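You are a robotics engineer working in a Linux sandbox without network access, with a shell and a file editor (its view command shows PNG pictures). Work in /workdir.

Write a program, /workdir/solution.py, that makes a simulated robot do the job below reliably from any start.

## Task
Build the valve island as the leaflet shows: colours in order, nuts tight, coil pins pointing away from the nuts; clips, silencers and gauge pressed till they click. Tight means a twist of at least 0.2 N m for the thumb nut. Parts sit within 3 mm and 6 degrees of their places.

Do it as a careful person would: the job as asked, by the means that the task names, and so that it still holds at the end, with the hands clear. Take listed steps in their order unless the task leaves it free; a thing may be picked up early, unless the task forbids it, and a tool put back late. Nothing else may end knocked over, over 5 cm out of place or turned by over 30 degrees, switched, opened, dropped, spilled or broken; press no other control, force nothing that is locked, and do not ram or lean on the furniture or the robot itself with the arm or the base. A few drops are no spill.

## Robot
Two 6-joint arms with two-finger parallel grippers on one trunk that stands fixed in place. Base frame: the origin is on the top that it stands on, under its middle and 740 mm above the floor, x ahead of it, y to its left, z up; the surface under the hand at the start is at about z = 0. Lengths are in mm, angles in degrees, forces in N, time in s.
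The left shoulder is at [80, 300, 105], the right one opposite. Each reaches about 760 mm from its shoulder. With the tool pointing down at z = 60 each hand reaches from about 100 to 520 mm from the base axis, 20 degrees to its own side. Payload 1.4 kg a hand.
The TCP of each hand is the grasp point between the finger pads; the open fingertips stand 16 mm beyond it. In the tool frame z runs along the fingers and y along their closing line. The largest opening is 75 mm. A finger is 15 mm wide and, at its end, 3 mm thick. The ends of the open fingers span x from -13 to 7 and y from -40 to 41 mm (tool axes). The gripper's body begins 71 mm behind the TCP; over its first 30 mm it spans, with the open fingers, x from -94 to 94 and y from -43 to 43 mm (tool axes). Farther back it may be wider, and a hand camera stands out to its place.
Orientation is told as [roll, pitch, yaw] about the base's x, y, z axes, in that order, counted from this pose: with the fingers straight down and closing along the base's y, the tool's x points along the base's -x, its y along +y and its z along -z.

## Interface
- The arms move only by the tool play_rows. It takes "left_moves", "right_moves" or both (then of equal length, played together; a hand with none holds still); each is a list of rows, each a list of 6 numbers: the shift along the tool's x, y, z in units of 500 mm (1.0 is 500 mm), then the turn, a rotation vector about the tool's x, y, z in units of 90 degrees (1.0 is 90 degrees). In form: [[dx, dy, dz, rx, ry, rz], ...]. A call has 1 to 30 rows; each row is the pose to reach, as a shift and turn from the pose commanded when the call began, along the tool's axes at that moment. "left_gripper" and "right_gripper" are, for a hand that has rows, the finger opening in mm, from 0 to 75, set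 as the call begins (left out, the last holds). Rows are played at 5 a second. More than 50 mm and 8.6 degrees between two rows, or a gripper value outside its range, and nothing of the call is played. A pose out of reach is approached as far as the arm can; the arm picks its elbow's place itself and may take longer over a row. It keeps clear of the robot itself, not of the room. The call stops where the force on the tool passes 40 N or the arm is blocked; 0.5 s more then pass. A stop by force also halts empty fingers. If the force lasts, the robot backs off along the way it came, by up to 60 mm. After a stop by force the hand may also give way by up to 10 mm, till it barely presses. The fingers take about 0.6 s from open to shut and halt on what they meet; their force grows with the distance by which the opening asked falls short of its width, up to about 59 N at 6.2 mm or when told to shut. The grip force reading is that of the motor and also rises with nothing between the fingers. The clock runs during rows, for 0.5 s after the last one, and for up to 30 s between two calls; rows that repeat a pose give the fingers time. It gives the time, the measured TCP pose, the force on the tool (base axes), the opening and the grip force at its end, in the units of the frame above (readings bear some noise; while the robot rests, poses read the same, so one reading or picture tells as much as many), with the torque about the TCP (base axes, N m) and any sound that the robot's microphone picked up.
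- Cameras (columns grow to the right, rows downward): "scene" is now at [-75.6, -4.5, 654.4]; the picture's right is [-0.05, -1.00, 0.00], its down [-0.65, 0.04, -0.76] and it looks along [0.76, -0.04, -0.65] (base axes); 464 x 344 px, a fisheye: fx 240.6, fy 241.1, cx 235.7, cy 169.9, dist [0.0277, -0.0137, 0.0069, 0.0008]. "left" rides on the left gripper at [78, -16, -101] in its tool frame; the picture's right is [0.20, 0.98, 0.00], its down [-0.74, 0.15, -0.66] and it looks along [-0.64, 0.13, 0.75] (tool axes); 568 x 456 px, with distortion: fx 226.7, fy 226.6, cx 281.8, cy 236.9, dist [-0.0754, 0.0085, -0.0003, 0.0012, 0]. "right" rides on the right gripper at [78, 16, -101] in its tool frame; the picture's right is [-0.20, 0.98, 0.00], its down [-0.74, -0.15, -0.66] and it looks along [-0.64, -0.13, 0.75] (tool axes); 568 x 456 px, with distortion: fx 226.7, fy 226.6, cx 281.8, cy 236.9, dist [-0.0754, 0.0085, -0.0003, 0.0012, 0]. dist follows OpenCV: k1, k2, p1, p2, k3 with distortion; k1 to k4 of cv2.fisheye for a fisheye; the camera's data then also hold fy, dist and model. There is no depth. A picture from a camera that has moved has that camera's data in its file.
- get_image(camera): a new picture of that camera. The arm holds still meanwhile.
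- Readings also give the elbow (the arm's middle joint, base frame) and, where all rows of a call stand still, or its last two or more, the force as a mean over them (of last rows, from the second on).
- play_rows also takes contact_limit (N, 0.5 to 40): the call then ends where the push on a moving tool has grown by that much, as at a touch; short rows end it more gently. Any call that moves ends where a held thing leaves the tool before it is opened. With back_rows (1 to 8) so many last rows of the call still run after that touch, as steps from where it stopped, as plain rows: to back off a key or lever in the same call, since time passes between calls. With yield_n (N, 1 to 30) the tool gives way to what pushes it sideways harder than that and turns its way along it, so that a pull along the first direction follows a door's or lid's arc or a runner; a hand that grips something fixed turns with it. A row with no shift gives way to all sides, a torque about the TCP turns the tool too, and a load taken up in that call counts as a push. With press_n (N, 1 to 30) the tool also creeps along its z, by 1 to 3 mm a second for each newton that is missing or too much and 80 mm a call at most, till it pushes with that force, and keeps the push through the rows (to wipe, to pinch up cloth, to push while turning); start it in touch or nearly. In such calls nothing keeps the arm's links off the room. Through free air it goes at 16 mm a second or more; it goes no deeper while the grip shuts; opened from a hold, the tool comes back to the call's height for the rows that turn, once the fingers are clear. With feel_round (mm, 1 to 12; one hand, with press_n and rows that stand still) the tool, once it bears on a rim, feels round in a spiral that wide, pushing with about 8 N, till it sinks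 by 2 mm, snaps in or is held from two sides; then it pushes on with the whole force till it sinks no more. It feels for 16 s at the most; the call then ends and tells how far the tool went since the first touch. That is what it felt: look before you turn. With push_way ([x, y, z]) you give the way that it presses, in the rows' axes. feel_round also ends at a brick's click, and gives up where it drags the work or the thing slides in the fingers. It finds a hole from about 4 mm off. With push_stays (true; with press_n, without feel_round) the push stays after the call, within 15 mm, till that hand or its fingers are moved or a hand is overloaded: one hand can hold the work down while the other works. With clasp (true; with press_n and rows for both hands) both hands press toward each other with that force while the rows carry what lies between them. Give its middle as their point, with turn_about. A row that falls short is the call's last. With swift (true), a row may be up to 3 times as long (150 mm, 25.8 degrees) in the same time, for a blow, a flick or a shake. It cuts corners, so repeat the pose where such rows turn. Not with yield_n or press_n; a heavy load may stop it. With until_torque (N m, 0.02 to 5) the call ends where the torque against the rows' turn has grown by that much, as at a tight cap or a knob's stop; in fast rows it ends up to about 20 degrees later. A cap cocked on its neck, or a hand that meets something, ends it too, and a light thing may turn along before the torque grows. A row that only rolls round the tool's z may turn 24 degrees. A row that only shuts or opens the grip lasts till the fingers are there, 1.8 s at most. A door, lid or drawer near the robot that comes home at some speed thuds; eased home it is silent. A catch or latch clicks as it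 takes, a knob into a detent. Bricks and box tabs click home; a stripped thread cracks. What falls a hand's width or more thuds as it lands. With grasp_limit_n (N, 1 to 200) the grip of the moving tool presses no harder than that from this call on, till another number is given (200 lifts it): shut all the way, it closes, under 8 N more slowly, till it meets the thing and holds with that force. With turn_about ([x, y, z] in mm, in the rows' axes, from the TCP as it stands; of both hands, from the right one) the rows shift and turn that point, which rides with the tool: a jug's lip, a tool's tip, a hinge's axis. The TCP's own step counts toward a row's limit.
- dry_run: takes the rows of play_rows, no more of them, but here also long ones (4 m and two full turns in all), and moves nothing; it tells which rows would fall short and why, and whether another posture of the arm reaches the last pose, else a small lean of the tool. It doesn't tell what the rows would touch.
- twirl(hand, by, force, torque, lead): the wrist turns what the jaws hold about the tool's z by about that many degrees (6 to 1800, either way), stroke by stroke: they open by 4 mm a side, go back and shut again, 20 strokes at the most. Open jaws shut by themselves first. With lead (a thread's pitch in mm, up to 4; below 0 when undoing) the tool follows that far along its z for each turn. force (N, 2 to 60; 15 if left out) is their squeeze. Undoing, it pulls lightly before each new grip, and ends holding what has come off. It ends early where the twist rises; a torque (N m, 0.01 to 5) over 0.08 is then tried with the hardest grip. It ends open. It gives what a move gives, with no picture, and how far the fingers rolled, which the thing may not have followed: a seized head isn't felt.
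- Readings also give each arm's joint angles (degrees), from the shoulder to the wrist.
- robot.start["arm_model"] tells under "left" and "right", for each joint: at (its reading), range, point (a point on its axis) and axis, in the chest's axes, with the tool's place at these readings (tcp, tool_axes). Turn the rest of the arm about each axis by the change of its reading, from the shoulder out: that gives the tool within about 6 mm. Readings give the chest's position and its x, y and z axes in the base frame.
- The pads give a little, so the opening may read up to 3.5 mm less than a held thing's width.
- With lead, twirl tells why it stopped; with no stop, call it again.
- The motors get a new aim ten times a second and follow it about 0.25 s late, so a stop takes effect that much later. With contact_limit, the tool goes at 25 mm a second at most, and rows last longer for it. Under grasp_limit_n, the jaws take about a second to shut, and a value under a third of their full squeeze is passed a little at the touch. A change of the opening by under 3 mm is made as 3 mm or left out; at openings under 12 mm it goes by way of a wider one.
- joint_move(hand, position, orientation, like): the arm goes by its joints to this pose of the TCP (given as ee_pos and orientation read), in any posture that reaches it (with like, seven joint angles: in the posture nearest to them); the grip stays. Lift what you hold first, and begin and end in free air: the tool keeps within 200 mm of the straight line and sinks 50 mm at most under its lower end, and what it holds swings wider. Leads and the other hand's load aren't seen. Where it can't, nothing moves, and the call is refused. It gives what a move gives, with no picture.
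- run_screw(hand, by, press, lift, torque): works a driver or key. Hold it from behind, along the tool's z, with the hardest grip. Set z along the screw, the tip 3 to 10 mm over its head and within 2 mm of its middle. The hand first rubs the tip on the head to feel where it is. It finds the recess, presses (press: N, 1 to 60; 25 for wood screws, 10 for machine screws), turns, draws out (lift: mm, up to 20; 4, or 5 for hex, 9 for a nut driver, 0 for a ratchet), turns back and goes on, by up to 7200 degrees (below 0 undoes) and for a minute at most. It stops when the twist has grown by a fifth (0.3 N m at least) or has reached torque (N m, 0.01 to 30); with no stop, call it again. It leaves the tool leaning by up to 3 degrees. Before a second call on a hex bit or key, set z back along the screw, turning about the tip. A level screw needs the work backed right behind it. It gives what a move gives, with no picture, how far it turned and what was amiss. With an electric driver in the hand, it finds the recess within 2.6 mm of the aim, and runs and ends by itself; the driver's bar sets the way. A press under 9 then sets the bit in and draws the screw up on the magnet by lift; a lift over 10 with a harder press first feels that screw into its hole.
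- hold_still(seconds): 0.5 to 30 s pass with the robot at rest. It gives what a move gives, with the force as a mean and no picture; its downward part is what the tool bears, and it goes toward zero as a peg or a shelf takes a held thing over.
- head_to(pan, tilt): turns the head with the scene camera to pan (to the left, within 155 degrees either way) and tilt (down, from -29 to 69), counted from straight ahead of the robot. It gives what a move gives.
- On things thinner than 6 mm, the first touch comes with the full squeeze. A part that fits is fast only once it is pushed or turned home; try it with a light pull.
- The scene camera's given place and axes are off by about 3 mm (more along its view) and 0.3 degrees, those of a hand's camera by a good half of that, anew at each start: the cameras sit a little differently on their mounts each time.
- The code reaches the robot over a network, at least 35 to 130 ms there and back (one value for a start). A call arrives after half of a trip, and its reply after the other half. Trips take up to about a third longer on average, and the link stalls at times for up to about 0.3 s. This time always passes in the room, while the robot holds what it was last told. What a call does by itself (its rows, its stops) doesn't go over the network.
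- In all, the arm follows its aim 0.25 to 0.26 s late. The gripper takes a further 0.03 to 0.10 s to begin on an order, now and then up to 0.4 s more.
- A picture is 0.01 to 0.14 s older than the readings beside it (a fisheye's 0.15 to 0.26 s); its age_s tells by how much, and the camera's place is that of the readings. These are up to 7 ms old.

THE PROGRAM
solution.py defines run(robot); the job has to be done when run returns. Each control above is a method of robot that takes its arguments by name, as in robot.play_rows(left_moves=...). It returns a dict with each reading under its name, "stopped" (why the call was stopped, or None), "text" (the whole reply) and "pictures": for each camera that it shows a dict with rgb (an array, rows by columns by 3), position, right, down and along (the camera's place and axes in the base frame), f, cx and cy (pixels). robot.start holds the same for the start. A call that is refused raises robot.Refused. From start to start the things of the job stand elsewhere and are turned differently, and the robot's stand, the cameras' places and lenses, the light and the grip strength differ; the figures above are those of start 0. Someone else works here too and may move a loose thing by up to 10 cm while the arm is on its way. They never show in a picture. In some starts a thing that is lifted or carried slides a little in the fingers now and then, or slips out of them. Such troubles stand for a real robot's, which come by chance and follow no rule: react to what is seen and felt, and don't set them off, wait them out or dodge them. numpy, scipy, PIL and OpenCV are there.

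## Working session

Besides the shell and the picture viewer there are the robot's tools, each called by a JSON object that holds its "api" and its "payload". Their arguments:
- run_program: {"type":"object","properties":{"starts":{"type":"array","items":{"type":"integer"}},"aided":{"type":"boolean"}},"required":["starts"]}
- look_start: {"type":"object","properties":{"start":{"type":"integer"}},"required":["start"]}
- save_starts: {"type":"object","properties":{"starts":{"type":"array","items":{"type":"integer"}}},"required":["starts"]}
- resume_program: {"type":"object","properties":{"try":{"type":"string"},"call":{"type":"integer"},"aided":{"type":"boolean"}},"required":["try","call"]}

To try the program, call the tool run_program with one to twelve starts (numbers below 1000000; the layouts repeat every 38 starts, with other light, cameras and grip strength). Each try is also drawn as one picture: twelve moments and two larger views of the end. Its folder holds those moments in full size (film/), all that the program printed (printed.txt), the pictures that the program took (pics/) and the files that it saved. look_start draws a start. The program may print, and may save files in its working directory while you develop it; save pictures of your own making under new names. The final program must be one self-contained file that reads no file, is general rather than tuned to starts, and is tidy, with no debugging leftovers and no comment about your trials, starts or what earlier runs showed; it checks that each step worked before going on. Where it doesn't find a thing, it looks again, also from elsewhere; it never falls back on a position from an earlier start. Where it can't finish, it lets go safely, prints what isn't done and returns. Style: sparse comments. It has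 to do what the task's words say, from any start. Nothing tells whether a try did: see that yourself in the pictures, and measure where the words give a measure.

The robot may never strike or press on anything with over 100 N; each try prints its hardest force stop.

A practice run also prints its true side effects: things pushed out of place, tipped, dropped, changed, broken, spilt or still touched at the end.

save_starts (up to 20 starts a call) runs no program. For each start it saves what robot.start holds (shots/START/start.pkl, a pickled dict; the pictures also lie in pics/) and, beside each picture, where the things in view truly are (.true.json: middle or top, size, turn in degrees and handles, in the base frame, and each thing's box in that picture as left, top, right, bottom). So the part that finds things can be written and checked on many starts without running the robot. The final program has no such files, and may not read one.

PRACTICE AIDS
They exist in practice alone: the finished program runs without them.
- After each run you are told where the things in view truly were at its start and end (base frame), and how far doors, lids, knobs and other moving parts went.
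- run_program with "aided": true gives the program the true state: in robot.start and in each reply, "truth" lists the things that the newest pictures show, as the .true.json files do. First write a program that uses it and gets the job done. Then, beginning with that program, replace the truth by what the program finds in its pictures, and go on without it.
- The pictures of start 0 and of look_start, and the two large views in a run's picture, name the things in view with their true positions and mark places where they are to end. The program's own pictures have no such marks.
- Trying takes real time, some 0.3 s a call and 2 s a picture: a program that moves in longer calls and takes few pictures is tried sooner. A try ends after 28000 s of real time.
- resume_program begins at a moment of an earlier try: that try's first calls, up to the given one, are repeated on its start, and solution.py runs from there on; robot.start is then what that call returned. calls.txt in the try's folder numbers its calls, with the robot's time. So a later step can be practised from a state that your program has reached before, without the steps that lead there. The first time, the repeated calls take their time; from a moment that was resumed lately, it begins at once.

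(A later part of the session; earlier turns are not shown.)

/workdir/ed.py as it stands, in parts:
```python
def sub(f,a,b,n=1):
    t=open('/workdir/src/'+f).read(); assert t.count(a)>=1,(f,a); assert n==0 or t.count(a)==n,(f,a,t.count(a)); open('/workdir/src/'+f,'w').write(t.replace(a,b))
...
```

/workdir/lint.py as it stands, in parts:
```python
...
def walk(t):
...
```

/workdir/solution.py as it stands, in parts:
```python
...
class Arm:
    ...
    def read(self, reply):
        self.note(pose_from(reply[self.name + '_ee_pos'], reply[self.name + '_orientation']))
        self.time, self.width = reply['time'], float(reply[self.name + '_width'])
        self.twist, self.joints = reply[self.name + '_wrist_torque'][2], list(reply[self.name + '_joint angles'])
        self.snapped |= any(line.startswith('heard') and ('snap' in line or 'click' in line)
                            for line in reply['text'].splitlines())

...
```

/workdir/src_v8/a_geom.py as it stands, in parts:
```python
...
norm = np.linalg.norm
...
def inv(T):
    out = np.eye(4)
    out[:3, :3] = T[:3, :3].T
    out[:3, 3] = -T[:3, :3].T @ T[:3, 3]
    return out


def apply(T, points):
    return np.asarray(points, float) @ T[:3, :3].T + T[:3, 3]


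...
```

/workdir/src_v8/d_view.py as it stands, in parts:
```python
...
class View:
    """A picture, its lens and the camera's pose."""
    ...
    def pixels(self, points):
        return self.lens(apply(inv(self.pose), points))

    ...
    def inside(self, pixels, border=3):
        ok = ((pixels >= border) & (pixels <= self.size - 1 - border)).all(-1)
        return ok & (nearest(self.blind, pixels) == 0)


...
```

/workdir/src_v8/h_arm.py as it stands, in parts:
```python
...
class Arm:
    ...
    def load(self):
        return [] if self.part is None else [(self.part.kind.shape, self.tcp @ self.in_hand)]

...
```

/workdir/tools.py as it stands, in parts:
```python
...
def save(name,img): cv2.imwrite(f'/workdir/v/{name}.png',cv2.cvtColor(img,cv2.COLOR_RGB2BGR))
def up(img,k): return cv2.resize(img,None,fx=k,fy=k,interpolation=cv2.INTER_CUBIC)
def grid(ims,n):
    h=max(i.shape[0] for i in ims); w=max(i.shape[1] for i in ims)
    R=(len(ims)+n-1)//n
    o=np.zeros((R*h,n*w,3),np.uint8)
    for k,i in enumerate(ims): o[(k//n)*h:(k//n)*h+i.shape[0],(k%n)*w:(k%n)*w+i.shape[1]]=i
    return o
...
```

View /tmp/m303.png

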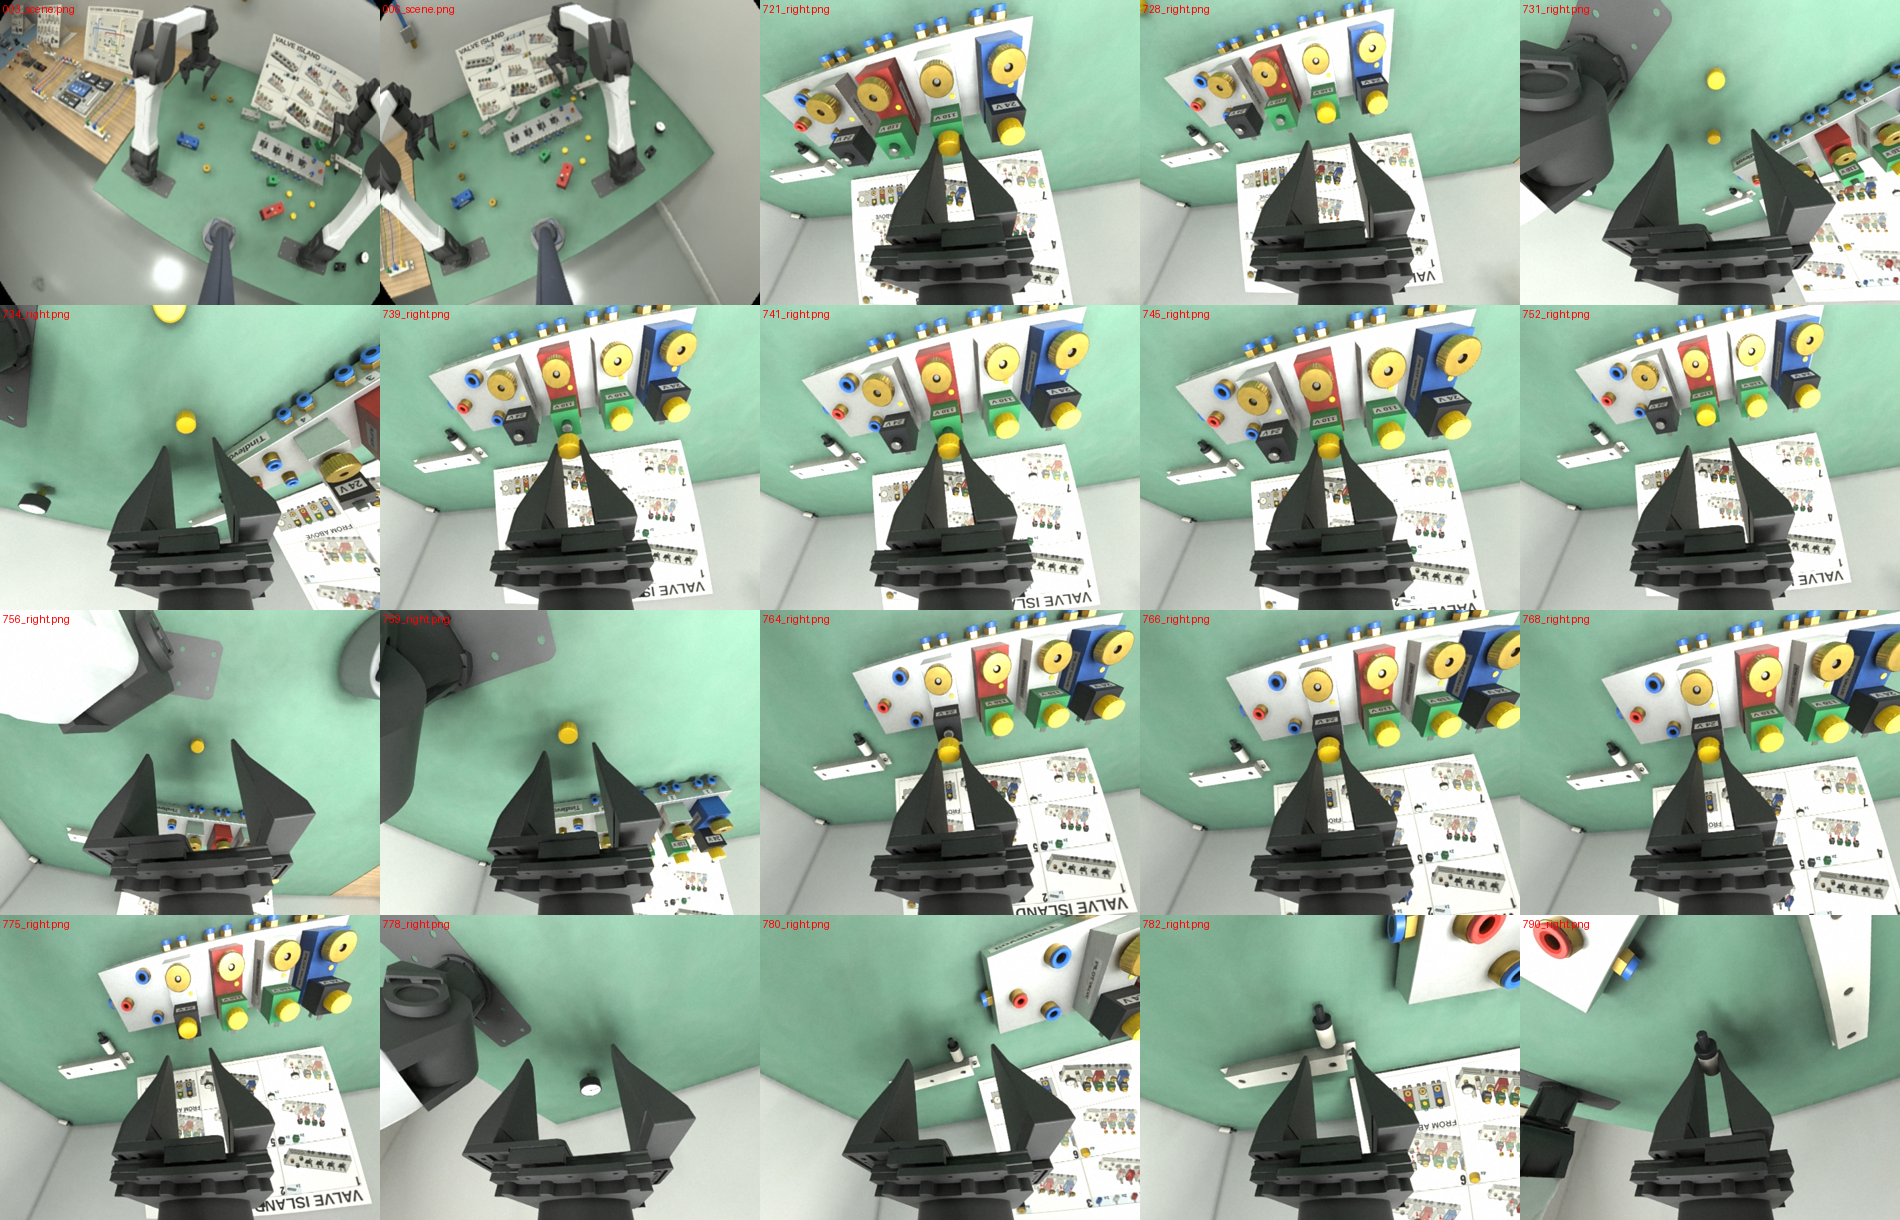

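```bash
cd /workdir; cat > d303.py <<'E'
from dev import *
import json
fs=sorted(glob.glob('runs/023_start303/pics/*.json'),key=lambda f:int(f.split('/')[-1].split('_')[0]))
ims=[[],[]]
for f in fs:
    n=int(f.split('/')[-1].split('_')[0])
    if n>725: break
    p=json.load(open(f)); p['rgb']=np.zeros((344,464,3) if 'scene' in f else (456,568,3),np.uint8); v=View(p)
    for k,P in enumerate(([291,-522,8.],[715,-700,8.])):
        P=np.array(P); loc=apply(inv(v.pose),P); px=v.pixels(P)
        if loc[2]>0.5*norm(loc) and v.inside(px,15):
            im=np.pad(cv2.imread(f[:-4]+'png')[...,::-1],((50,50),(50,50),(0,0)))[int(px[1]):int(px[1])+100,int(px[0]):int(px[0])+100]
            im=up(np.ascontiguousarray(im),1.3); cv2.putText(im,f.split('/')[-1][:5],(2,12),0,.4,(255,0,0)); ims[k].append(im)
print(len(ims[0]),len(ims[1]))
save('d303',grid(ims[0][:56]+ims[1][::max(len(ims[1])//42,1)][:56],14))
E
python d303.py
```

```text
53 86
```

View /workdir/v/d303.png

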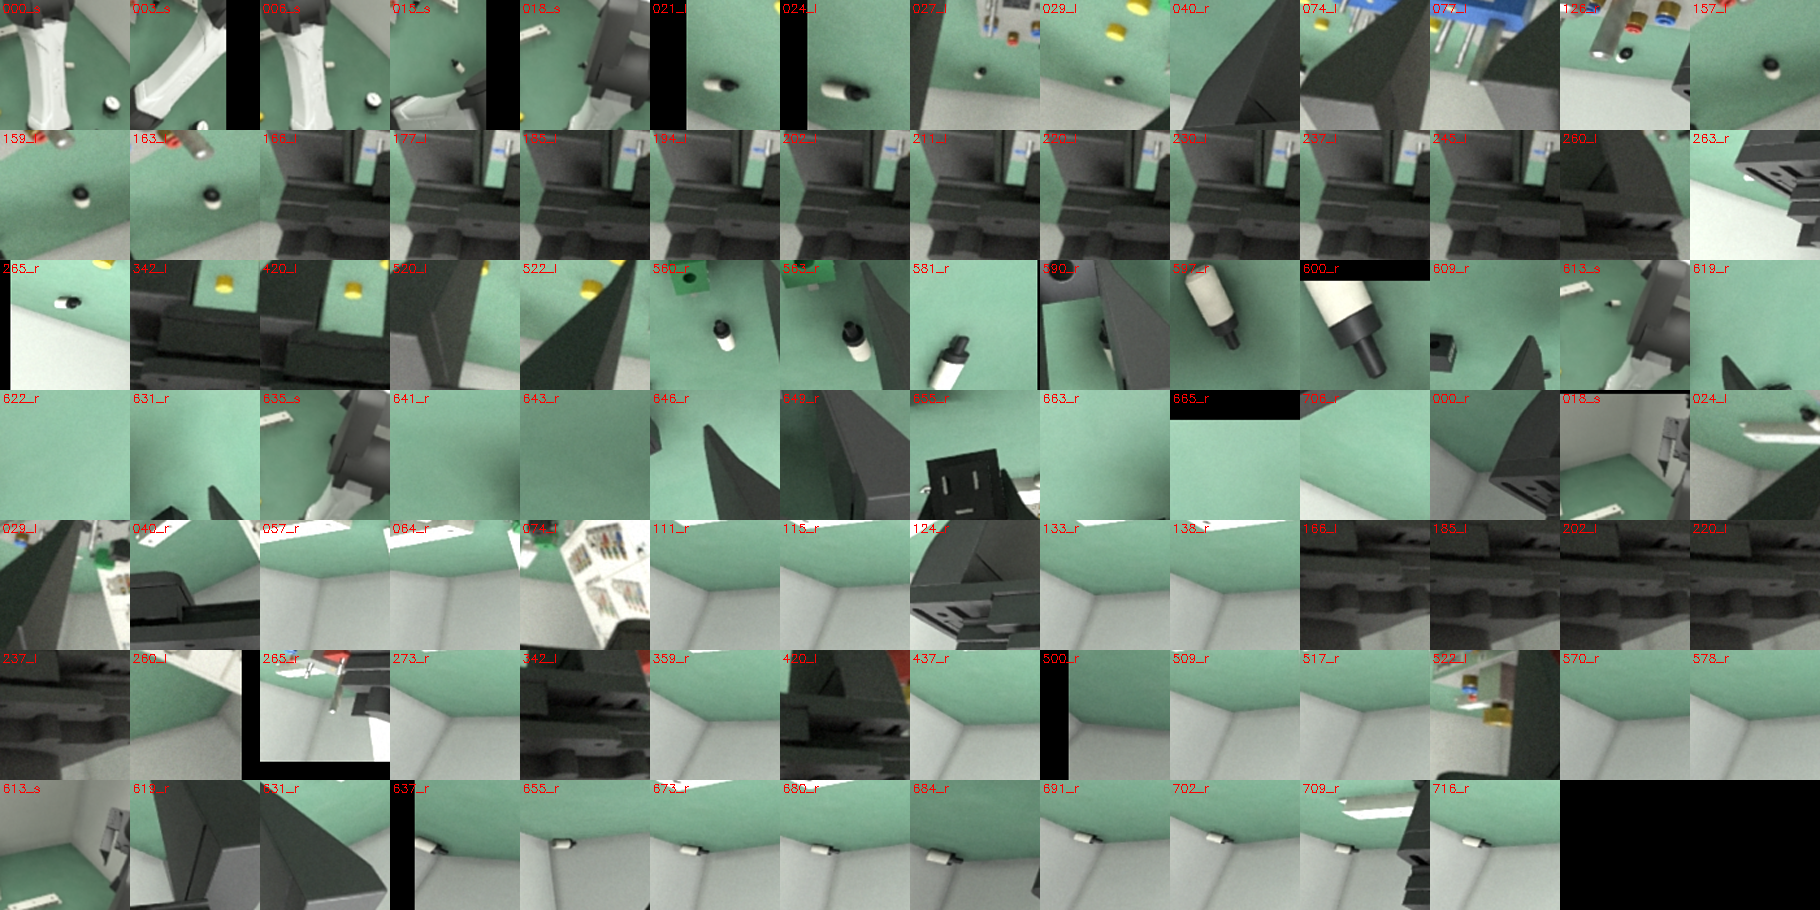

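```bash
cd /workdir; python - <<'E'
from PIL import Image, ImageDraw
import glob, json
fs=sorted(glob.glob('runs/023_start303/pics/*.png'),key=lambda f:int(f.split('/')[-1].split('_')[0]))
fs=[f for f in fs if 581<=int(f.split('/')[-1].split('_')[0])<=655][:15]
W=Image.new('RGB',(380*5,305*3))
for i,f in enumerate(fs):
    im=Image.open(f).convert('RGB').resize((380,305)); ImageDraw.Draw(im).text((3,3),f.split('/')[-1]+str(json.load(open(f[:-3]+'json'))['position']),fill=(255,0,0)); W.paste(im,((i%5)*380,(i//5)*305))
W.save('/tmp/m303.png'); print(len(fs))
E
sed -n 545,590p runs/023_start303/calls.txt | awk '{printf "%s:%s:%s ", $1,$2,substr($4,1,6)}'; grep -n "def shoves" -A32 src/k_plan.py; sed -n 330,350p src/l_handle.py
```

```text
15
545:1407.5:play_r 546:1407.6:get_im 547:1411.3:play_r 548:1412.5:play_r 549:1413.9:play_r 550:1416.4:play_r 551:1417.4:play_r 552:1418.4:joint_ 553:1419.6:play_r 554:1422.5:play_r 555:1422.6:get_im 556:1437.2:play_r 557:1438.3:head_t 558:1439.4:hold_s 559:1439.5:get_im 560:1446.3:play_r 561:1446.4:get_im 562:1451.4:play_r 563:1451.5:get_im 564:1464.2:play_r 565:1464.3:get_im 566:1468.7:play_r 567:1472.5:play_r 568:1472.6:get_im 569:1476.3:play_r 570:1479.3:play_r 571:1480.7:play_r 572:1483.7:play_r 573:1484.7:play_r 574:1485.7:joint_ 575:1486.9:play_r 576:1488.7:play_r 577:1488.8:get_im 578:1494.9:play_r 579:1496.0:head_t 580:1497.1:hold_s 581:1497.2:get_im 582:1504.4:play_r 583:1504.5:get_im 584:1510.2:play_r 585:1510.3:get_im 586:1524.3:play_r 587:1524.4:get_im 588:1530.6:play_r 589:1530.7:get_im 590:1532.5:play_r 191:def shoves(world, arm, part):
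192-    """Strokes of the shut fingers that push a part into the open, the best first: tool pose, and the way it goes."""
193-    solids = world.solids([part, *world.doubtful]) + arm_solids(arm.other.frames(arm.other.park))
194-    beside, whole = Room(solids), Room(solids + hull(*part.body))
195-    spots, centre = apply(part.pose, part.kind.shape.rims[::3, 0]), part.centre
196-    angles = np.array(list(itertools.product(range(0, 360, 10), range(-50, 51, 10), range(-48, 49, 12))))
197-    turns = np.array([rz(yaw) @ ry(lean) @ rx(roll) @ DOWN @ shift(0, 0, -TIP) for yaw, lean, roll in angles])
198-    least, now, options = min(beside.distances(spots + EZ).min() - 1, 0.5), norm((centre - arm.foot)[:2]), []
199-    for way, length in itertools.product((rz(a)[:3, 0] for a in range(0, 360, 15)), (55, 30)):
200-        end = centre + length * way
201-        swept = np.concatenate([spots + share * length * way for share in (0.3, 0.6, 1)])
202-        reach = norm((end - arm.foot)[:2])
203-        if (beside.distances(swept + EZ).min() < least or not min(now + 15, 130) < reach < max(now - 15, 540)
204-                or (end[:2] < world.mat[:, 0] + 30).any()):
205-            continue
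206-        worth = min(beside.distances(end[None]).min(), 60) - 0.4 * abs(reach - 300)
207-        start = centre + (((spots - centre) @ way).min() - 11) * way + (part.bottom + 6 - centre[2]) * EZ
208-        T, stroke = shift(start) @ turns, (length + 6) * way
209-        done = shift(stroke) @ T
210-        qs = arm.solve(np.array([arm.over(T, LIFT), T, shift(stroke / 2) @ T, done, arm.over(done, LIFT)]))
211-        leeway = arm.leeway(qs, 0).min(0) - 99 * (T[:, 2] @ LOW_POINTS.T < LOW_MARGINS).any(1)
212-        ease = np.minimum(leeway, 8) * 3 - np.abs(angles[:, 1:]).sum(1) / 10 - 15 * arm.missed(T)
213-        fair = (k for k in np.argsort(-ease) if leeway[k] > -0.7 and beside.clearance([moved(T[k], BULK)]) > 0)
214-        options += [(worth + ease[k], qs[:, k], T[k], stroke) for k in itertools.islice(fair, 40)]
215-    for _, qs, T, stroke in sorted(options, key=lambda option: -option[0]):
216-        if all(hand_clearance(arm, q, whole if k < 2 else beside, 0) > 1.5 for k, q in enumerate(qs)):
217-            yield T, stroke
218-
219-
220-# ---------------------------------------------------------------- finding a way
221-
222-TUCKED = np.array([0, -10, 85, 70, 0, 0.0])
223-BENCH, UNKNOWN_THINGS = (slab((-300, 900), (-1200, 1200), (-50, top)) for top in (0, 70))
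        for lean, yaw, spot in itertools.product(range(-50, 41, 5), range(-120, 121, 40), spots):
            T = shift(spot) @ rz(bearing(spot - arm.foot) + yaw) @ ry(lean) @ DOWN
            pose = T @ arm.in_hand
            tilts = [norm(pose[2, axes] - rest[2, axes]) + 0.03 * k for k, rest in enumerate(part.kind.rests)]
            if part.kind.turned and abs(pose[2, 2]) > 0.7:
                tilts = np.add(tilts, norm(pose[2, :2]))
            up = -apply(pose, part.kind.shape.rims[::3, 0])[:, 2].min()
            extra = max((LOW_MARGINS - LOW_POINTS @ T[2]).max() - up, 0)
            cost = 30 * min(tilts) + extra + abs(lean + 10) / 20 + abs(yaw) / 80 + norm(spot - arm.foot) / 150
            options.append((cost, int(np.argmin(tilts)), shift(0, 0, up + extra) @ T))
        for _, rest, T in sorted(options, key=lambda option: option[0]):
            qs = arm.solve(np.array([T, shift(0, 0, LIFT) @ T]))
            if arm.leeway(qs).min() > 3 and all(hand_clearance(arm, q, room, opening) > 5 for q in qs):
                return self.lay_down(Stance(arm, T @ arm.in_hand, inv(arm.in_hand), arm.width, opening), rest)
        raise Trouble(f'no place is free for the {part.kind.name}')
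```

View /tmp/m303.png

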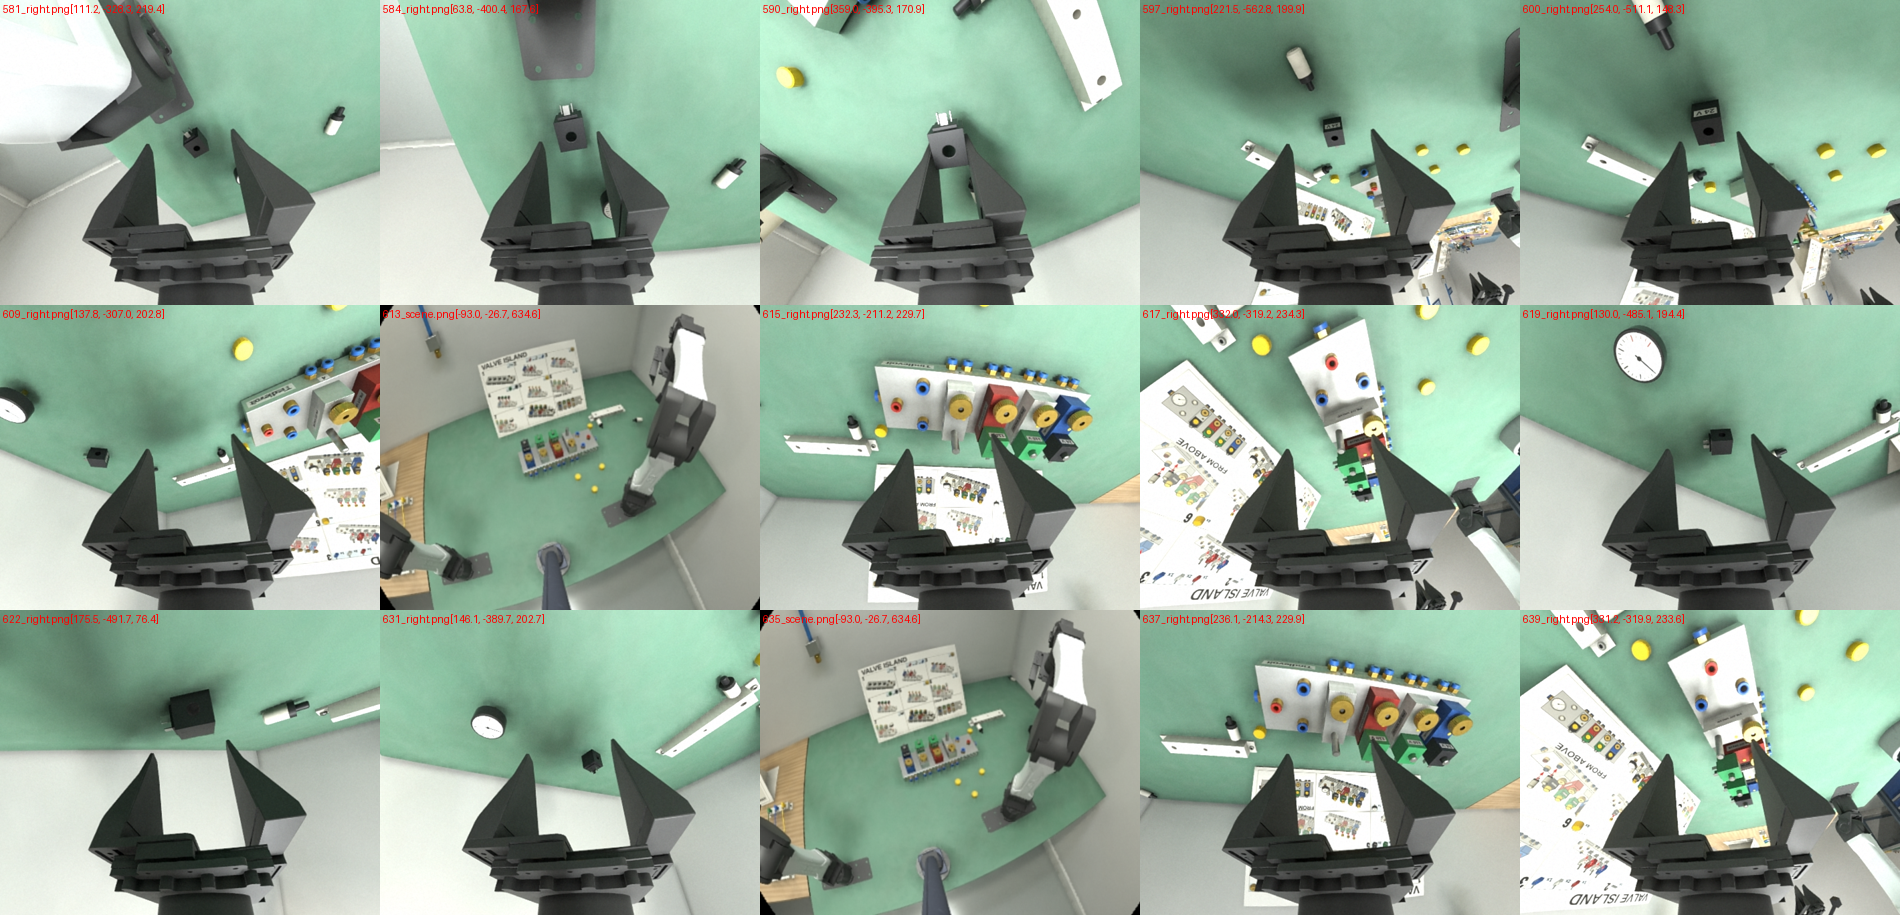

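```bash
cd /workdir; cp solution.py solution_v9.py; diff solution_v8.py solution.py
```

```text
625a626,628
>     warm_green = (tones[:, 1] < -0.01) & (tones[:, 1] + tones[:, 2] < -0.25) & (tones[:, 0] > 2.2)
>     if green.sum() < 0.4 * warm_green.sum():
>         green |= warm_green
```

{"api": "run_program", "payload": {"starts": [400,401,402,403,404]}}

```text
start 400: the program ran to its end; ended at 1769 s after 730 calls; force stops 0; side effects: none; picture: runs/024_start400/film.png
truly, at the start (base frame, mm): blue pilot valve middle [467.0, 337.0, 35.0], turned 134.0 degrees; black valve coil middle [443.0, 184.0, 15.0], turned 42.0 degrees; silver pilot valve middle [128.0, 78.0, 35.0], turned -122.0 degrees; green valve coil middle [247.0, 214.0, 15.0], turned -156.0 degrees; red pilot valve middle [394.0, 389.0, 35.0], turned 87.0 degrees; green valve coil middle [610.0, -122.0, 15.0], turned -42.0 degrees; silver pilot valve middle [485.0, 435.0, 35.0], turned 14.0 degrees; black valve coil middle [102.0, -159.0, 15.0], turned -143.0 degrees; thumb nut middle [131.0, 159.0, 9.0], turned 28.0 degrees; coil clip middle [272.0, -158.0, 7.0], turned -18.0 degrees; thumb nut middle [295.0, 515.0, 9.0], turned 87.0 degrees; coil clip middle [256.0, 28.0, 7.0], turned -159.0 degrees; thumb nut middle [303.0, 355.0, 9.0], turned -42.0 degrees; thumb nut middle [289.0, 414.0, 9.0], turned -3.0 degrees; coil clip middle [175.0, -23.0, 7.0], turned 101.0 degrees; plug-in silencer middle [210.0, 161.0, 9.0], turned 161.0 degrees
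truly, at the end (base frame, mm): blue pilot valve middle [348.0, 275.0, 67.0], turned 0.0 degrees; black valve coil middle [377.0, 113.0, 77.0], turned 0.0 degrees; silver pilot valve middle [348.0, 221.0, 67.0], turned 0.0 degrees; green valve coil middle [377.0, 221.0, 77.0], turned 0.0 degrees; red pilot valve middle [348.0, 167.0, 67.0], turned 0.0 degrees; green valve coil middle [377.0, 167.0, 77.0], turned -1.0 degrees; silver pilot valve middle [348.0, 113.0, 67.0], turned 0.0 degrees; black valve coil middle [377.0, 275.0, 77.0], turned 0.0 degrees; thumb nut middle [324.0, 113.0, 71.0], turned 25.0 degrees; coil clip middle [370.0, 113.0, 99.0], turned 53.0 degrees; thumb nut middle [324.0, 167.0, 71.0], turned 12.0 degrees; coil clip middle [370.0, 221.0, 99.0], turned -103.0 degrees; thumb nut middle [324.0, 221.0, 71.0], turned -83.0 degrees; coil clip middle [370.0, 167.0, 99.0], turned -138.0 degrees; thumb nut middle [324.0, 275.0, 71.0], turned -54.0 degrees; coil clip middle [370.0, 275.0, 99.0], turned 179.0 degrees

start 401: the program ran to its end; ended at 2102 s after 897 calls; force stops 0; side effects: none; picture: runs/024_start401/film.png
truly, at the start (base frame, mm): blue pilot valve middle [338.0, 305.0, 35.0], turned 166.0 degrees; black valve coil middle [231.0, -293.0, 15.0], turned 76.0 degrees; silver pilot valve middle [113.0, -153.0, 35.0], turned 126.0 degrees; red pilot valve middle [467.0, 226.0, 35.0], turned 29.0 degrees; green valve coil middle [230.0, -165.0, 15.0], turned 16.0 degrees; silver pilot valve middle [284.0, 171.0, 35.0], turned -23.0 degrees; black valve coil middle [456.0, -219.0, 15.0], turned -13.0 degrees; thumb nut middle [184.0, 171.0, 9.0], turned -10.0 degrees; coil clip middle [507.0,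 -489.0, 7.0], turned -89.0 degrees; thumb nut middle [230.0, 285.0, 9.0], turned -179.0 degrees; coil clip middle [285.0, -591.0, 7.0], turned 164.0 degrees; thumb nut middle [429.0, 109.0, 9.0], turned -120.0 degrees; coil clip middle [634.0, -421.0, 7.0], turned 128.0 degrees; thumb nut middle [253.0, 60.0, 9.0], turned -56.0 degrees; coil clip middle [388.0, -350.0, 7.0], turned 171.0 degrees; plug-in silencer middle [442.0, -57.0, 9.0], turned 126.0 degrees
truly, at the end (base frame, mm): blue pilot valve middle [347.0, -25.0, 67.0], turned 0.0 degrees; black valve coil middle [376.0, -25.0, 77.0], turned 0.0 degrees; silver pilot valve middle [348.0, -187.0, 67.0], turned 0.0 degrees; green valve coil middle [376.0, -133.0, 77.0], turned 0.0 degrees; red pilot valve middle [347.0, -133.0, 67.0], turned 0.0 degrees; green valve coil middle [376.0, -79.0, 77.0], turned 0.0 degrees; silver pilot valve middle [347.0, -79.0, 67.0], turned 0.0 degrees; black valve coil middle [377.0, -187.0, 77.0], turned 0.0 degrees; thumb nut middle [323.0, -25.0, 71.0], turned 161.0 degrees; coil clip middle [369.0, -133.0, 99.0], turned -62.0 degrees; thumb nut middle [323.0, -79.0, 71.0], turned -36.0 degrees; coil clip middle [369.0, -79.0, 99.0], turned -135.0 degrees; thumb nut middle [323.0, -133.0, 71.0], turned 111.0 degrees; thumb nut middle [324.0, -187.0, 71.0], turned 117.0 degrees; coil clip middle [369.0, -25.0, 99.0], turned 173.0 degrees; plug-in silencer middle [320.0, -232.0, 58.0], turned -131.0 degrees

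start 402: the program crashed; ended at 1493 s after 548 calls; force stops 0; side effects: none; picture: runs/024_start402/film.png
truly, at the start (base frame, mm): blue pilot valve middle [165.0, 249.0, 35.0], turned 148.0 degrees; black valve coil middle [58.0, -106.0, 15.0], turned 34.0 degrees; silver pilot valve middle [99.0, 138.0, 35.0], turned -139.0 degrees; green valve coil middle [429.0, 48.0, 15.0], turned -75.0 degrees; red pilot valve middle [290.0, 517.0, 35.0], turned -144.0 degrees; green valve coil middle [283.0, -50.0, 15.0], turned -90.0 degrees; silver pilot valve middle [401.0, 373.0, 35.0], turned -50.0 degrees; black valve coil middle [343.0, -78.0, 15.0], turned -121.0 degrees; thumb nut middle [322.0, 392.0, 9.0], turned 62.0 degrees; coil clip middle [162.0, -105.0, 7.0], turned 159.0 degrees; thumb nut middle [607.0, 389.0, 9.0], turned 40.0 degrees; coil clip middle [484.0, 11.0, 7.0], turned 133.0 degrees; coil clip middle [219.0, -175.0, 7.0], turned 17.0 degrees; thumb nut middle [174.0, 624.0, 9.0], turned 143.0 degrees; coil clip middle [498.0, -32.0, 7.0], turned -73.0 degrees; plug-in silencer middle [446.0, 217.0, 9.0], turned -130.0 degrees
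truly, at the end (base frame, mm): blue pilot valve middle [348.0, 275.0, 67.0], turned 0.0 degrees; black valve coil middle [5.0, -120.0, 15.0], turned 56.0 degrees; silver pilot valve middle [348.0, 113.0, 67.0], turned 0.0 degrees; green valve coil middle [377.0, 167.0, 77.0], turned 0.0 degrees; red pilot valve middle [348.0, 167.0, 67.0], turned 0.0 degrees; green valve coil middle [377.0, 221.0, 77.0], turned 0.0 degrees; silver pilot valve middle [348.0, 221.0, 67.0], turned 0.0 degrees; black valve coil middle [377.0, 275.0, 77.0], turned 0.0 degrees; thumb nut middle [324.0, 275.0, 71.0], turned 22.0 degrees; coil clip middle [162.0, -105.0, 7.0], turned 159.0 degrees; thumb nut middle [324.0, 113.0, 71.0], turned 64.0 degrees; coil clip middle [484.0, 11.0, 7.0], turned 133.0 degrees; thumb nut middle [324.0, 221.0, 71.0], turned 82.0 degrees; coil clip middle [219.0, -175.0, 7.0], turned 17.0 degrees; thumb nut middle [324.0, 167.0, 71.0], turned 49.0 degrees; coil clip middle [498.0, -32.0, 7.0], turned -73.0 degrees
Traceback (most recent call last):
  File "solution.py", line 2026, in inspect
    view = self.look_at(arm, centre, like)
  File "solution.py", line 1844, in look_at
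    raise NoWay(f'the {arm.name} hand gets no view')
<run_path>.NoWay: the right hand gets no view

During handling of the above exception, another exception occurred:

Traceback (most recent call last):
  File "solution.py", line 2480, in run
    builder.mount(left[0])
    ~~~~~~~~~~~~~^^^^^^^^^
  File "solution.py", line 2457, in mount
    self.fit(seat, self.look_on(seat) if attempt else None)
    ~~~~~~~~^^^^^^^^^^^^^^^^^^^^^^^^^^^^^^^^^^^^^^^^^^^^^^^
  File "solution.py", line 2393, in fit
    stance = self.fetch(seat)
  File "solution.py", line 1958, in fetch
    if self.take(part, plan):
       ~~~~~~~~~^^^^^^^^^^^^
  File "solution.py", line 1968, in take
    self.inspect(arm, part, plan.pick and plan.pick.tool)
    ~~~~~~~~~~~~^^^^^^^^^^^^^^^^^^^^^^^^^^^^^^^^^^^^^^^^^
  File "solution.py", line 2029, in inspect
    self.refuted += [centre] * 3 * (part.quality < 0.5)
                    ~~~~~~~~~~~~~^~~~~~~~~~~~~~~~~~~~~~
TypeError: can't multiply sequence by non-int of type 'numpy.bool'

start 403: the program ran to its end; ended at 1777 s after 779 calls; force stops 0; side effects: none; picture: runs/024_start403/film.png
truly, at the start (base frame, mm): blue pilot valve middle [247.0, 53.0, 35.0], turned 88.0 degrees; black valve coil middle [417.0, -145.0, 15.0], turned -169.0 degrees; silver pilot valve middle [131.0, -4.0, 35.0], turned -151.0 degrees; green valve coil middle [3.0, -500.0, 15.0], turned 150.0 degrees; red pilot valve middle [150.0, 219.0, 35.0], turned -85.0 degrees; green valve coil middle [84.0, -442.0, 15.0], turned 103.0 degrees; silver pilot valve middle [465.0, 152.0, 35.0], turned 156.0 degrees; black valve coil middle [346.0, -531.0, 15.0], turned -79.0 degrees; thumb nut middle [340.0, 205.0, 9.0], turned 116.0 degrees; coil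 clip middle [561.0, -470.0, 7.0], turned -123.0 degrees; thumb nut middle [462.0, 57.0, 9.0], turned -138.0 degrees; coil clip middle [254.0, -481.0, 7.0], turned 145.0 degrees; thumb nut middle [178.0, 96.0, 9.0], turned -116.0 degrees; coil clip middle [142.0, -552.0, 7.0], turned -122.0 degrees; thumb nut middle [335.0, 25.0, 9.0], turned -134.0 degrees; coil clip middle [509.0, -479.0, 7.0], turned 67.0 degrees
truly, at the end (base frame, mm): blue pilot valve middle [298.0, -75.0, 67.0], turned 0.0 degrees; black valve coil middle [327.0, -237.0, 77.0], turned 0.0 degrees; silver pilot valve middle [298.0, -129.0, 67.0], turned 0.0 degrees; green valve coil middle [327.0, -129.0, 77.0], turned 0.0 degrees; red pilot valve middle [298.0, -183.0, 67.0], turned 0.0 degrees; green valve coil middle [327.0, -183.0, 77.0], turned 0.0 degrees; silver pilot valve middle [298.0, -237.0, 67.0], turned 0.0 degrees; black valve coil middle [327.0, -75.0, 77.0], turned 0.0 degrees; thumb nut middle [274.0, -129.0, 71.0], turned -32.0 degrees; thumb nut middle [274.0, -237.0, 71.0], turned 82.0 degrees; coil clip middle [320.0, -75.0, 99.0], turned -172.0 degrees; thumb nut middle [274.0, -183.0, 71.0], turned 154.0 degrees; coil clip middle [320.0, -129.0, 99.0], turned -43.0 degrees; thumb nut middle [274.0, -75.0, 71.0], turned 48.0 degrees; coil clip middle [320.0, -183.0, 99.0], turned 94.0 degrees; plug-in silencer middle [326.0, -282.0, 58.0], turned -165.0 degrees

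start 404: the program ran to its end; ended at 2056 s after 876 calls; force stops 0; side effects: none; picture: runs/024_start404/film.png
truly, at the start (base frame, mm): blue pilot valve middle [376.0, 213.0, 35.0], turned -75.0 degrees; black valve coil middle [355.0, -484.0, 15.0], turned 5.0 degrees; silver pilot valve middle [209.0, -119.0, 35.0], turned 46.0 degrees; green valve coil middle [304.0, -629.0, 15.0], turned -93.0 degrees; red pilot valve middle [216.0, 213.0, 35.0], turned 67.0 degrees; green valve coil middle [204.0, -393.0, 15.0], turned -16.0 degrees; silver pilot valve middle [427.0, -25.0, 35.0], turned -62.0 degrees; black valve coil middle [139.0, -524.0, 15.0], turned 93.0 degrees; thumb nut middle [305.0, -4.0, 9.0], turned -30.0 degrees; coil clip middle [209.0, -481.0, 7.0], turned -98.0 degrees; thumb nut middle [368.0, 66.0, 9.0], turned 175.0 degrees; coil clip middle [268.0, -436.0, 7.0], turned -104.0 degrees; thumb nut middle [87.0, 51.0, 9.0], turned -12.0 degrees; coil clip middle [231.0, -193.0, 7.0], turned -87.0 degrees; thumb nut middle [398.0, 118.0, 9.0], turned 118.0 degrees; plug-in silencer middle [448.0, -134.0, 9.0], turned -64.0 degrees
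truly, at the end (base frame, mm): blue pilot valve middle [348.0, -125.0, 67.0], turned 0.0 degrees; black valve coil middle [377.0, -125.0, 77.0], turned 0.0 degrees; silver pilot valve middle [348.0, -179.0, 67.0], turned 0.0 degrees; green valve coil middle [377.0, -179.0, 77.0], turned 0.0 degrees; red pilot valve middle [348.0, -233.0, 67.0], turned 0.0 degrees; green valve coil middle [376.0, -233.0, 77.0], turned 0.0 degrees; silver pilot valve middle [348.0, -287.0, 67.0], turned 0.0 degrees; black valve coil middle [377.0, -287.0, 77.0], turned 0.0 degrees; thumb nut middle [324.0, -125.0, 71.0], turned 143.0 degrees; thumb nut middle [324.0, -233.0, 71.0], turned -8.0 degrees; coil clip middle [370.0, -125.0, 99.0], turned -73.0 degrees; thumb nut middle [324.0, -179.0, 71.0], turned -126.0 degrees; thumb nut middle [324.0, -287.0, 71.0], turned -37.0 degrees; plug-in silencer middle [320.0, -332.0, 58.0], turned -178.0 degrees; plug-in silencer middle [376.0, -332.0, 58.0], turned -178.0 degrees; pressure gauge middle [348.0, -367.0, 56.0], turned 85.0 degrees
```

```bash
cd /workdir; for d in runs/024_*; do echo $d; tail -3 $d/printed.txt | cut -c1-300; done; python - <<'E'
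from ed import *
sub('l_handle.py','''            self.refuted += [centre] * 3 * (part.quality < 0.5)
''','''            if part.quality < 0.5:
                self.refuted += [centre] * 3
''')
E
python build.py; python lint.py | grep -v "unused local"; grep -nE "\] \* |\) \* \(|furniture \*|arms \*" solution.py | grep -E "\] \* (\(|[a-z0-9]+ \* \(|not |bool|[a-z_.]+\b *$)|furniture \*|arms \*"; python - <<'E'
import ast
src=open('solution.py').read(); t=ast.parse(src)
def seq(n): return isinstance(n,(ast.List,ast.ListComp,ast.JoinedStr)) or (isinstance(n,ast.Constant) and isinstance(n.value,str)) or (isinstance(n,ast.BinOp) and isinstance(n.op,(ast.Mult,ast.Add)) and (seq(n.left)))
for n in ast.walk(t):
    if isinstance(n,ast.BinOp) and isinstance(n.op,ast.Mult) and (seq(n.left) or isinstance(n.left,ast.Tuple)): print(n.lineno,ast.unparse(n)[:150])
E
tail -32 solution.py; tail -12 runs/024_start402/calls.txt
```

```text
runs/024_start400
runs/024_start401
runs/024_start402
    self.refuted += [centre] * 3 * (part.quality < 0.5)
                    ~~~~~~~~~~~~~^~~~~~~~~~~~~~~~~~~~~~
TypeError: can't multiply sequence by non-int of type 'numpy.bool'
runs/024_start403
runs/024_start404
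2486 lines
unused globals []
never read []
never set ['Refused', 'default_rng', 'get_image', 'head_to', 'hold_still', 'joint_move', 'normal', 'play_rows', 'start', 'suppress']
long lines []
158:        up, ring = np.tile(w, (len(a), 1)), s['foot'] + s['radius'] * out
174:                line = s['foot'] + s['length'] * self._steps(s['length'])[:, None] * w
176:                    points.append(line + s['radius'] * (k * unit(d) + side * np.sqrt(1 - k * k) * np.cross(w, unit(d))))
396:            flat = local[..., :2] * (t * np.polyval([d[3], d[2], d[1], d[0], 1], t * t) / r)[..., None]
401:            flat = np.stack([x * k + 2 * d[2] * x * y + d[3] * (r2 + 2 * x * x),
402:                             y * k + d[2] * (r2 + 2 * y * y) + 2 * d[3] * x * y], -1)
459:        step = 1.3 / view.focus[0] * aside
556:    heading, R = np.arctan2(y, x), np.moveaxis(T[..., :3, :3] * (-1, 1, -1), (-2, -1), (0, 1))
927:        spot, closing, raised = T[..., :3, 3] * (1, 1, 0), T[..., :3, 1], T.copy()
934:        raised[..., :3, 3] += np.asarray(height)[..., None] * (EZ + slant)
1058:        self.play([self.command(self.q)] * (3 if force > 60 else 6), width, grasp_limit_n=force)
1096:    return centre + i[..., None] * down + j[..., None] * right
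1261:                              key=lambda j: j[0] * (j[1].quality if unusual else 1), default=(0.0, None))
1434:        for k, (shape, pose) in enumerate(self.furniture * (not view.fisheye)):
1457:                 if part.quality > 0.7 or taken.distances(part.centre[None] * (1, 1, 0)).min() > 4]
1541:    return shift(steps[reach.argmin()] if reach.min() > 620 else steps[space.argmax()] * (space.min() < 30))
1586:        self.poses = np.array([row + [np.zeros((4, 4))] * (max(map(len, poses)) - len(row)) for row in poses])
1730:        inward, ahead = unit((self.arm.foot - T[:3, 3]) * (1, 1, 0)), unit(T[:3, 3] * (1, 1, 0))
1761:                [tucked[0] * (0, 1, 1, 1, 1, 1), TUCKED], [tucked[0], TUCKED, tucked[1]]]
1863:        for arm in self.arms * 2:
1878:        self.furniture = [(LEAFLET, leaflet.pose)] + [(RAIL, rail.pose)] * (rail.score > 0.6)
1988:                T = shift((self.refit(arm.picture(), part).pose - part.pose)[:3, 3] * (1, 1, 0)) @ T
2442:                arm.part, below = None, arm.tcp[:3, 3] * (1, 1, 0)
2465:        for arm in self.arms * 2:
1552 [np.maximum(reach.max(0) - 340, 0)] * 2
1058 [self.command(self.q)] * (3 if force > 60 else 6)
1878 [(RAIL, rail.pose)] * (rail.score > 0.6)
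2257 [arm.command(arm.solve(self.goal(0)))] * 2
2298 [arm.command(arm.q)] * wait
2330 [arm.command(q + arm.give(q, 0 * EZ, torque=-torque * EZ))] * 3
1586 [np.zeros((4, 4))] * (max(map(len, poses)) - len(row))
2030 [centre] * 3
2437 [arm.command(arm.q)] * 2
2291 [arm.command(arm.q)] * 3
1375 [0] * 6
                    self.recover()
                if seat in (SEATS[0], SEATS[8]):
                    self.clear_ahead(seat)
                self.fit(seat, self.look_on(seat) if attempt else None)
                return
            except self.setbacks as trouble:
                reason = trouble
        raise Unfinished(reason)

    def withdraw(self):
        for arm in self.arms * 2:
            try:
                if arm.holds:
                    self.put_away(arm)
                arm.part = None
                if arm.park is not None:
                    self.make_room(arm)
            except self.setbacks:
                continue


def run(robot):
    builder, left = Builder(robot), list(SEATS)
    try:
        builder.prepare()
        while left:
            builder.mount(left[0])
            left.pop(0)
            builder.island = left[0].island if left else FINISHED
    except (Unfinished, *builder.setbacks) as reason:
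        print(f'Stopped: {reason}. Not done: {", ".join(seat.name for seat in left)}.')
    builder.withdraw()
537 1436.7 s get_image
538 1443.8 s play_rows
539 1443.9 s get_image
540 1449.0 s play_rows
541 1449.1 s get_image
542 1462.8 s play_rows
543 1479.8 s play_rows
544 1485.2 s play_rows
545 1485.3 s get_image
546 1488.8 s play_rows
547 1491.5 s play_rows
548 1493.0 s play_rows
```

```bash
cd /workdir; python - <<'E'
from PIL import Image
ims=[Image.open(f'runs/024_start{n}/film.png').convert('RGB') for n in (400,401,402,403,404)]
print([i.size for i in ims])
w,h=ims[0].size
c=[i.crop((0,int(h*0.55),w,h)) for i in ims]
s=950/w
c=[i.resize((950,int(i.size[1]*s))) for i in c]
H=c[0].size[1]; W=Image.new('RGB',(1900,H*3))
for k,i in enumerate(c): W.paste(i,((k%2)*950,(k//2)*H))
W.save('/tmp/ends.png')
E
```

```text
[(1280, 1000), (1280, 1000), (1280, 1000), (1280, 1000), (1280, 1000)]
```

View /tmp/ends.png

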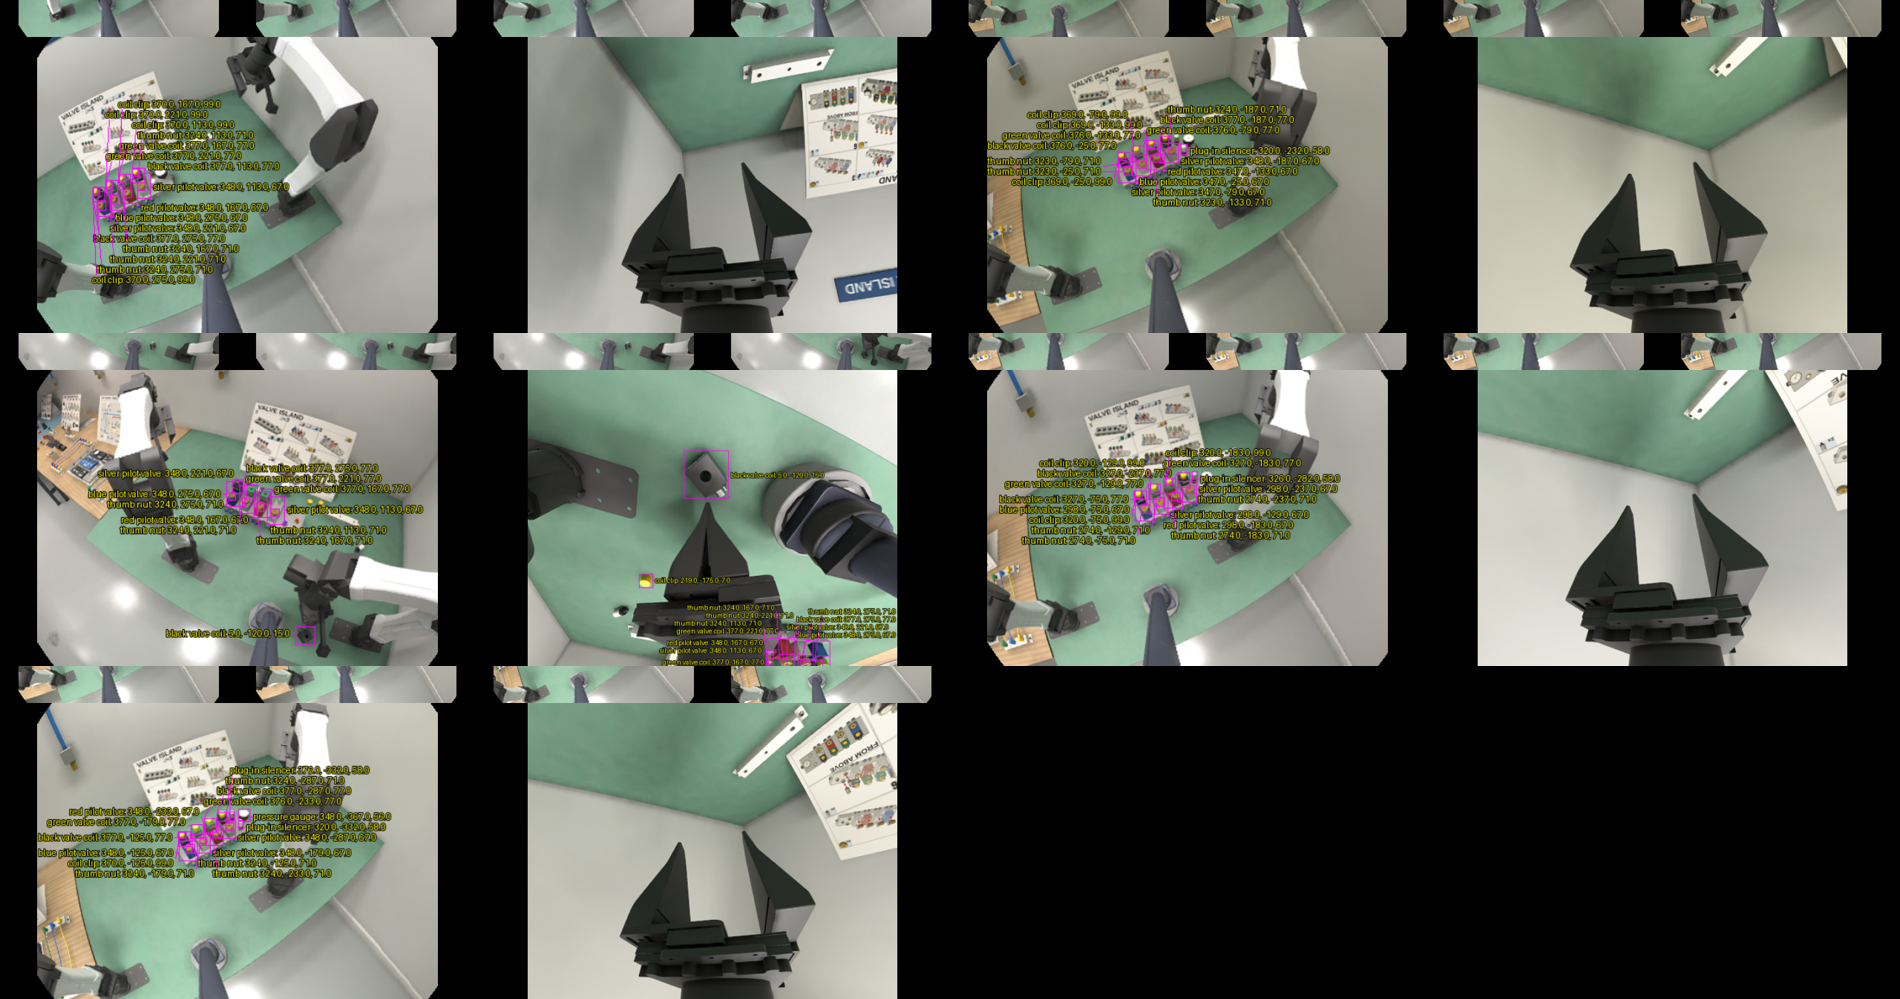

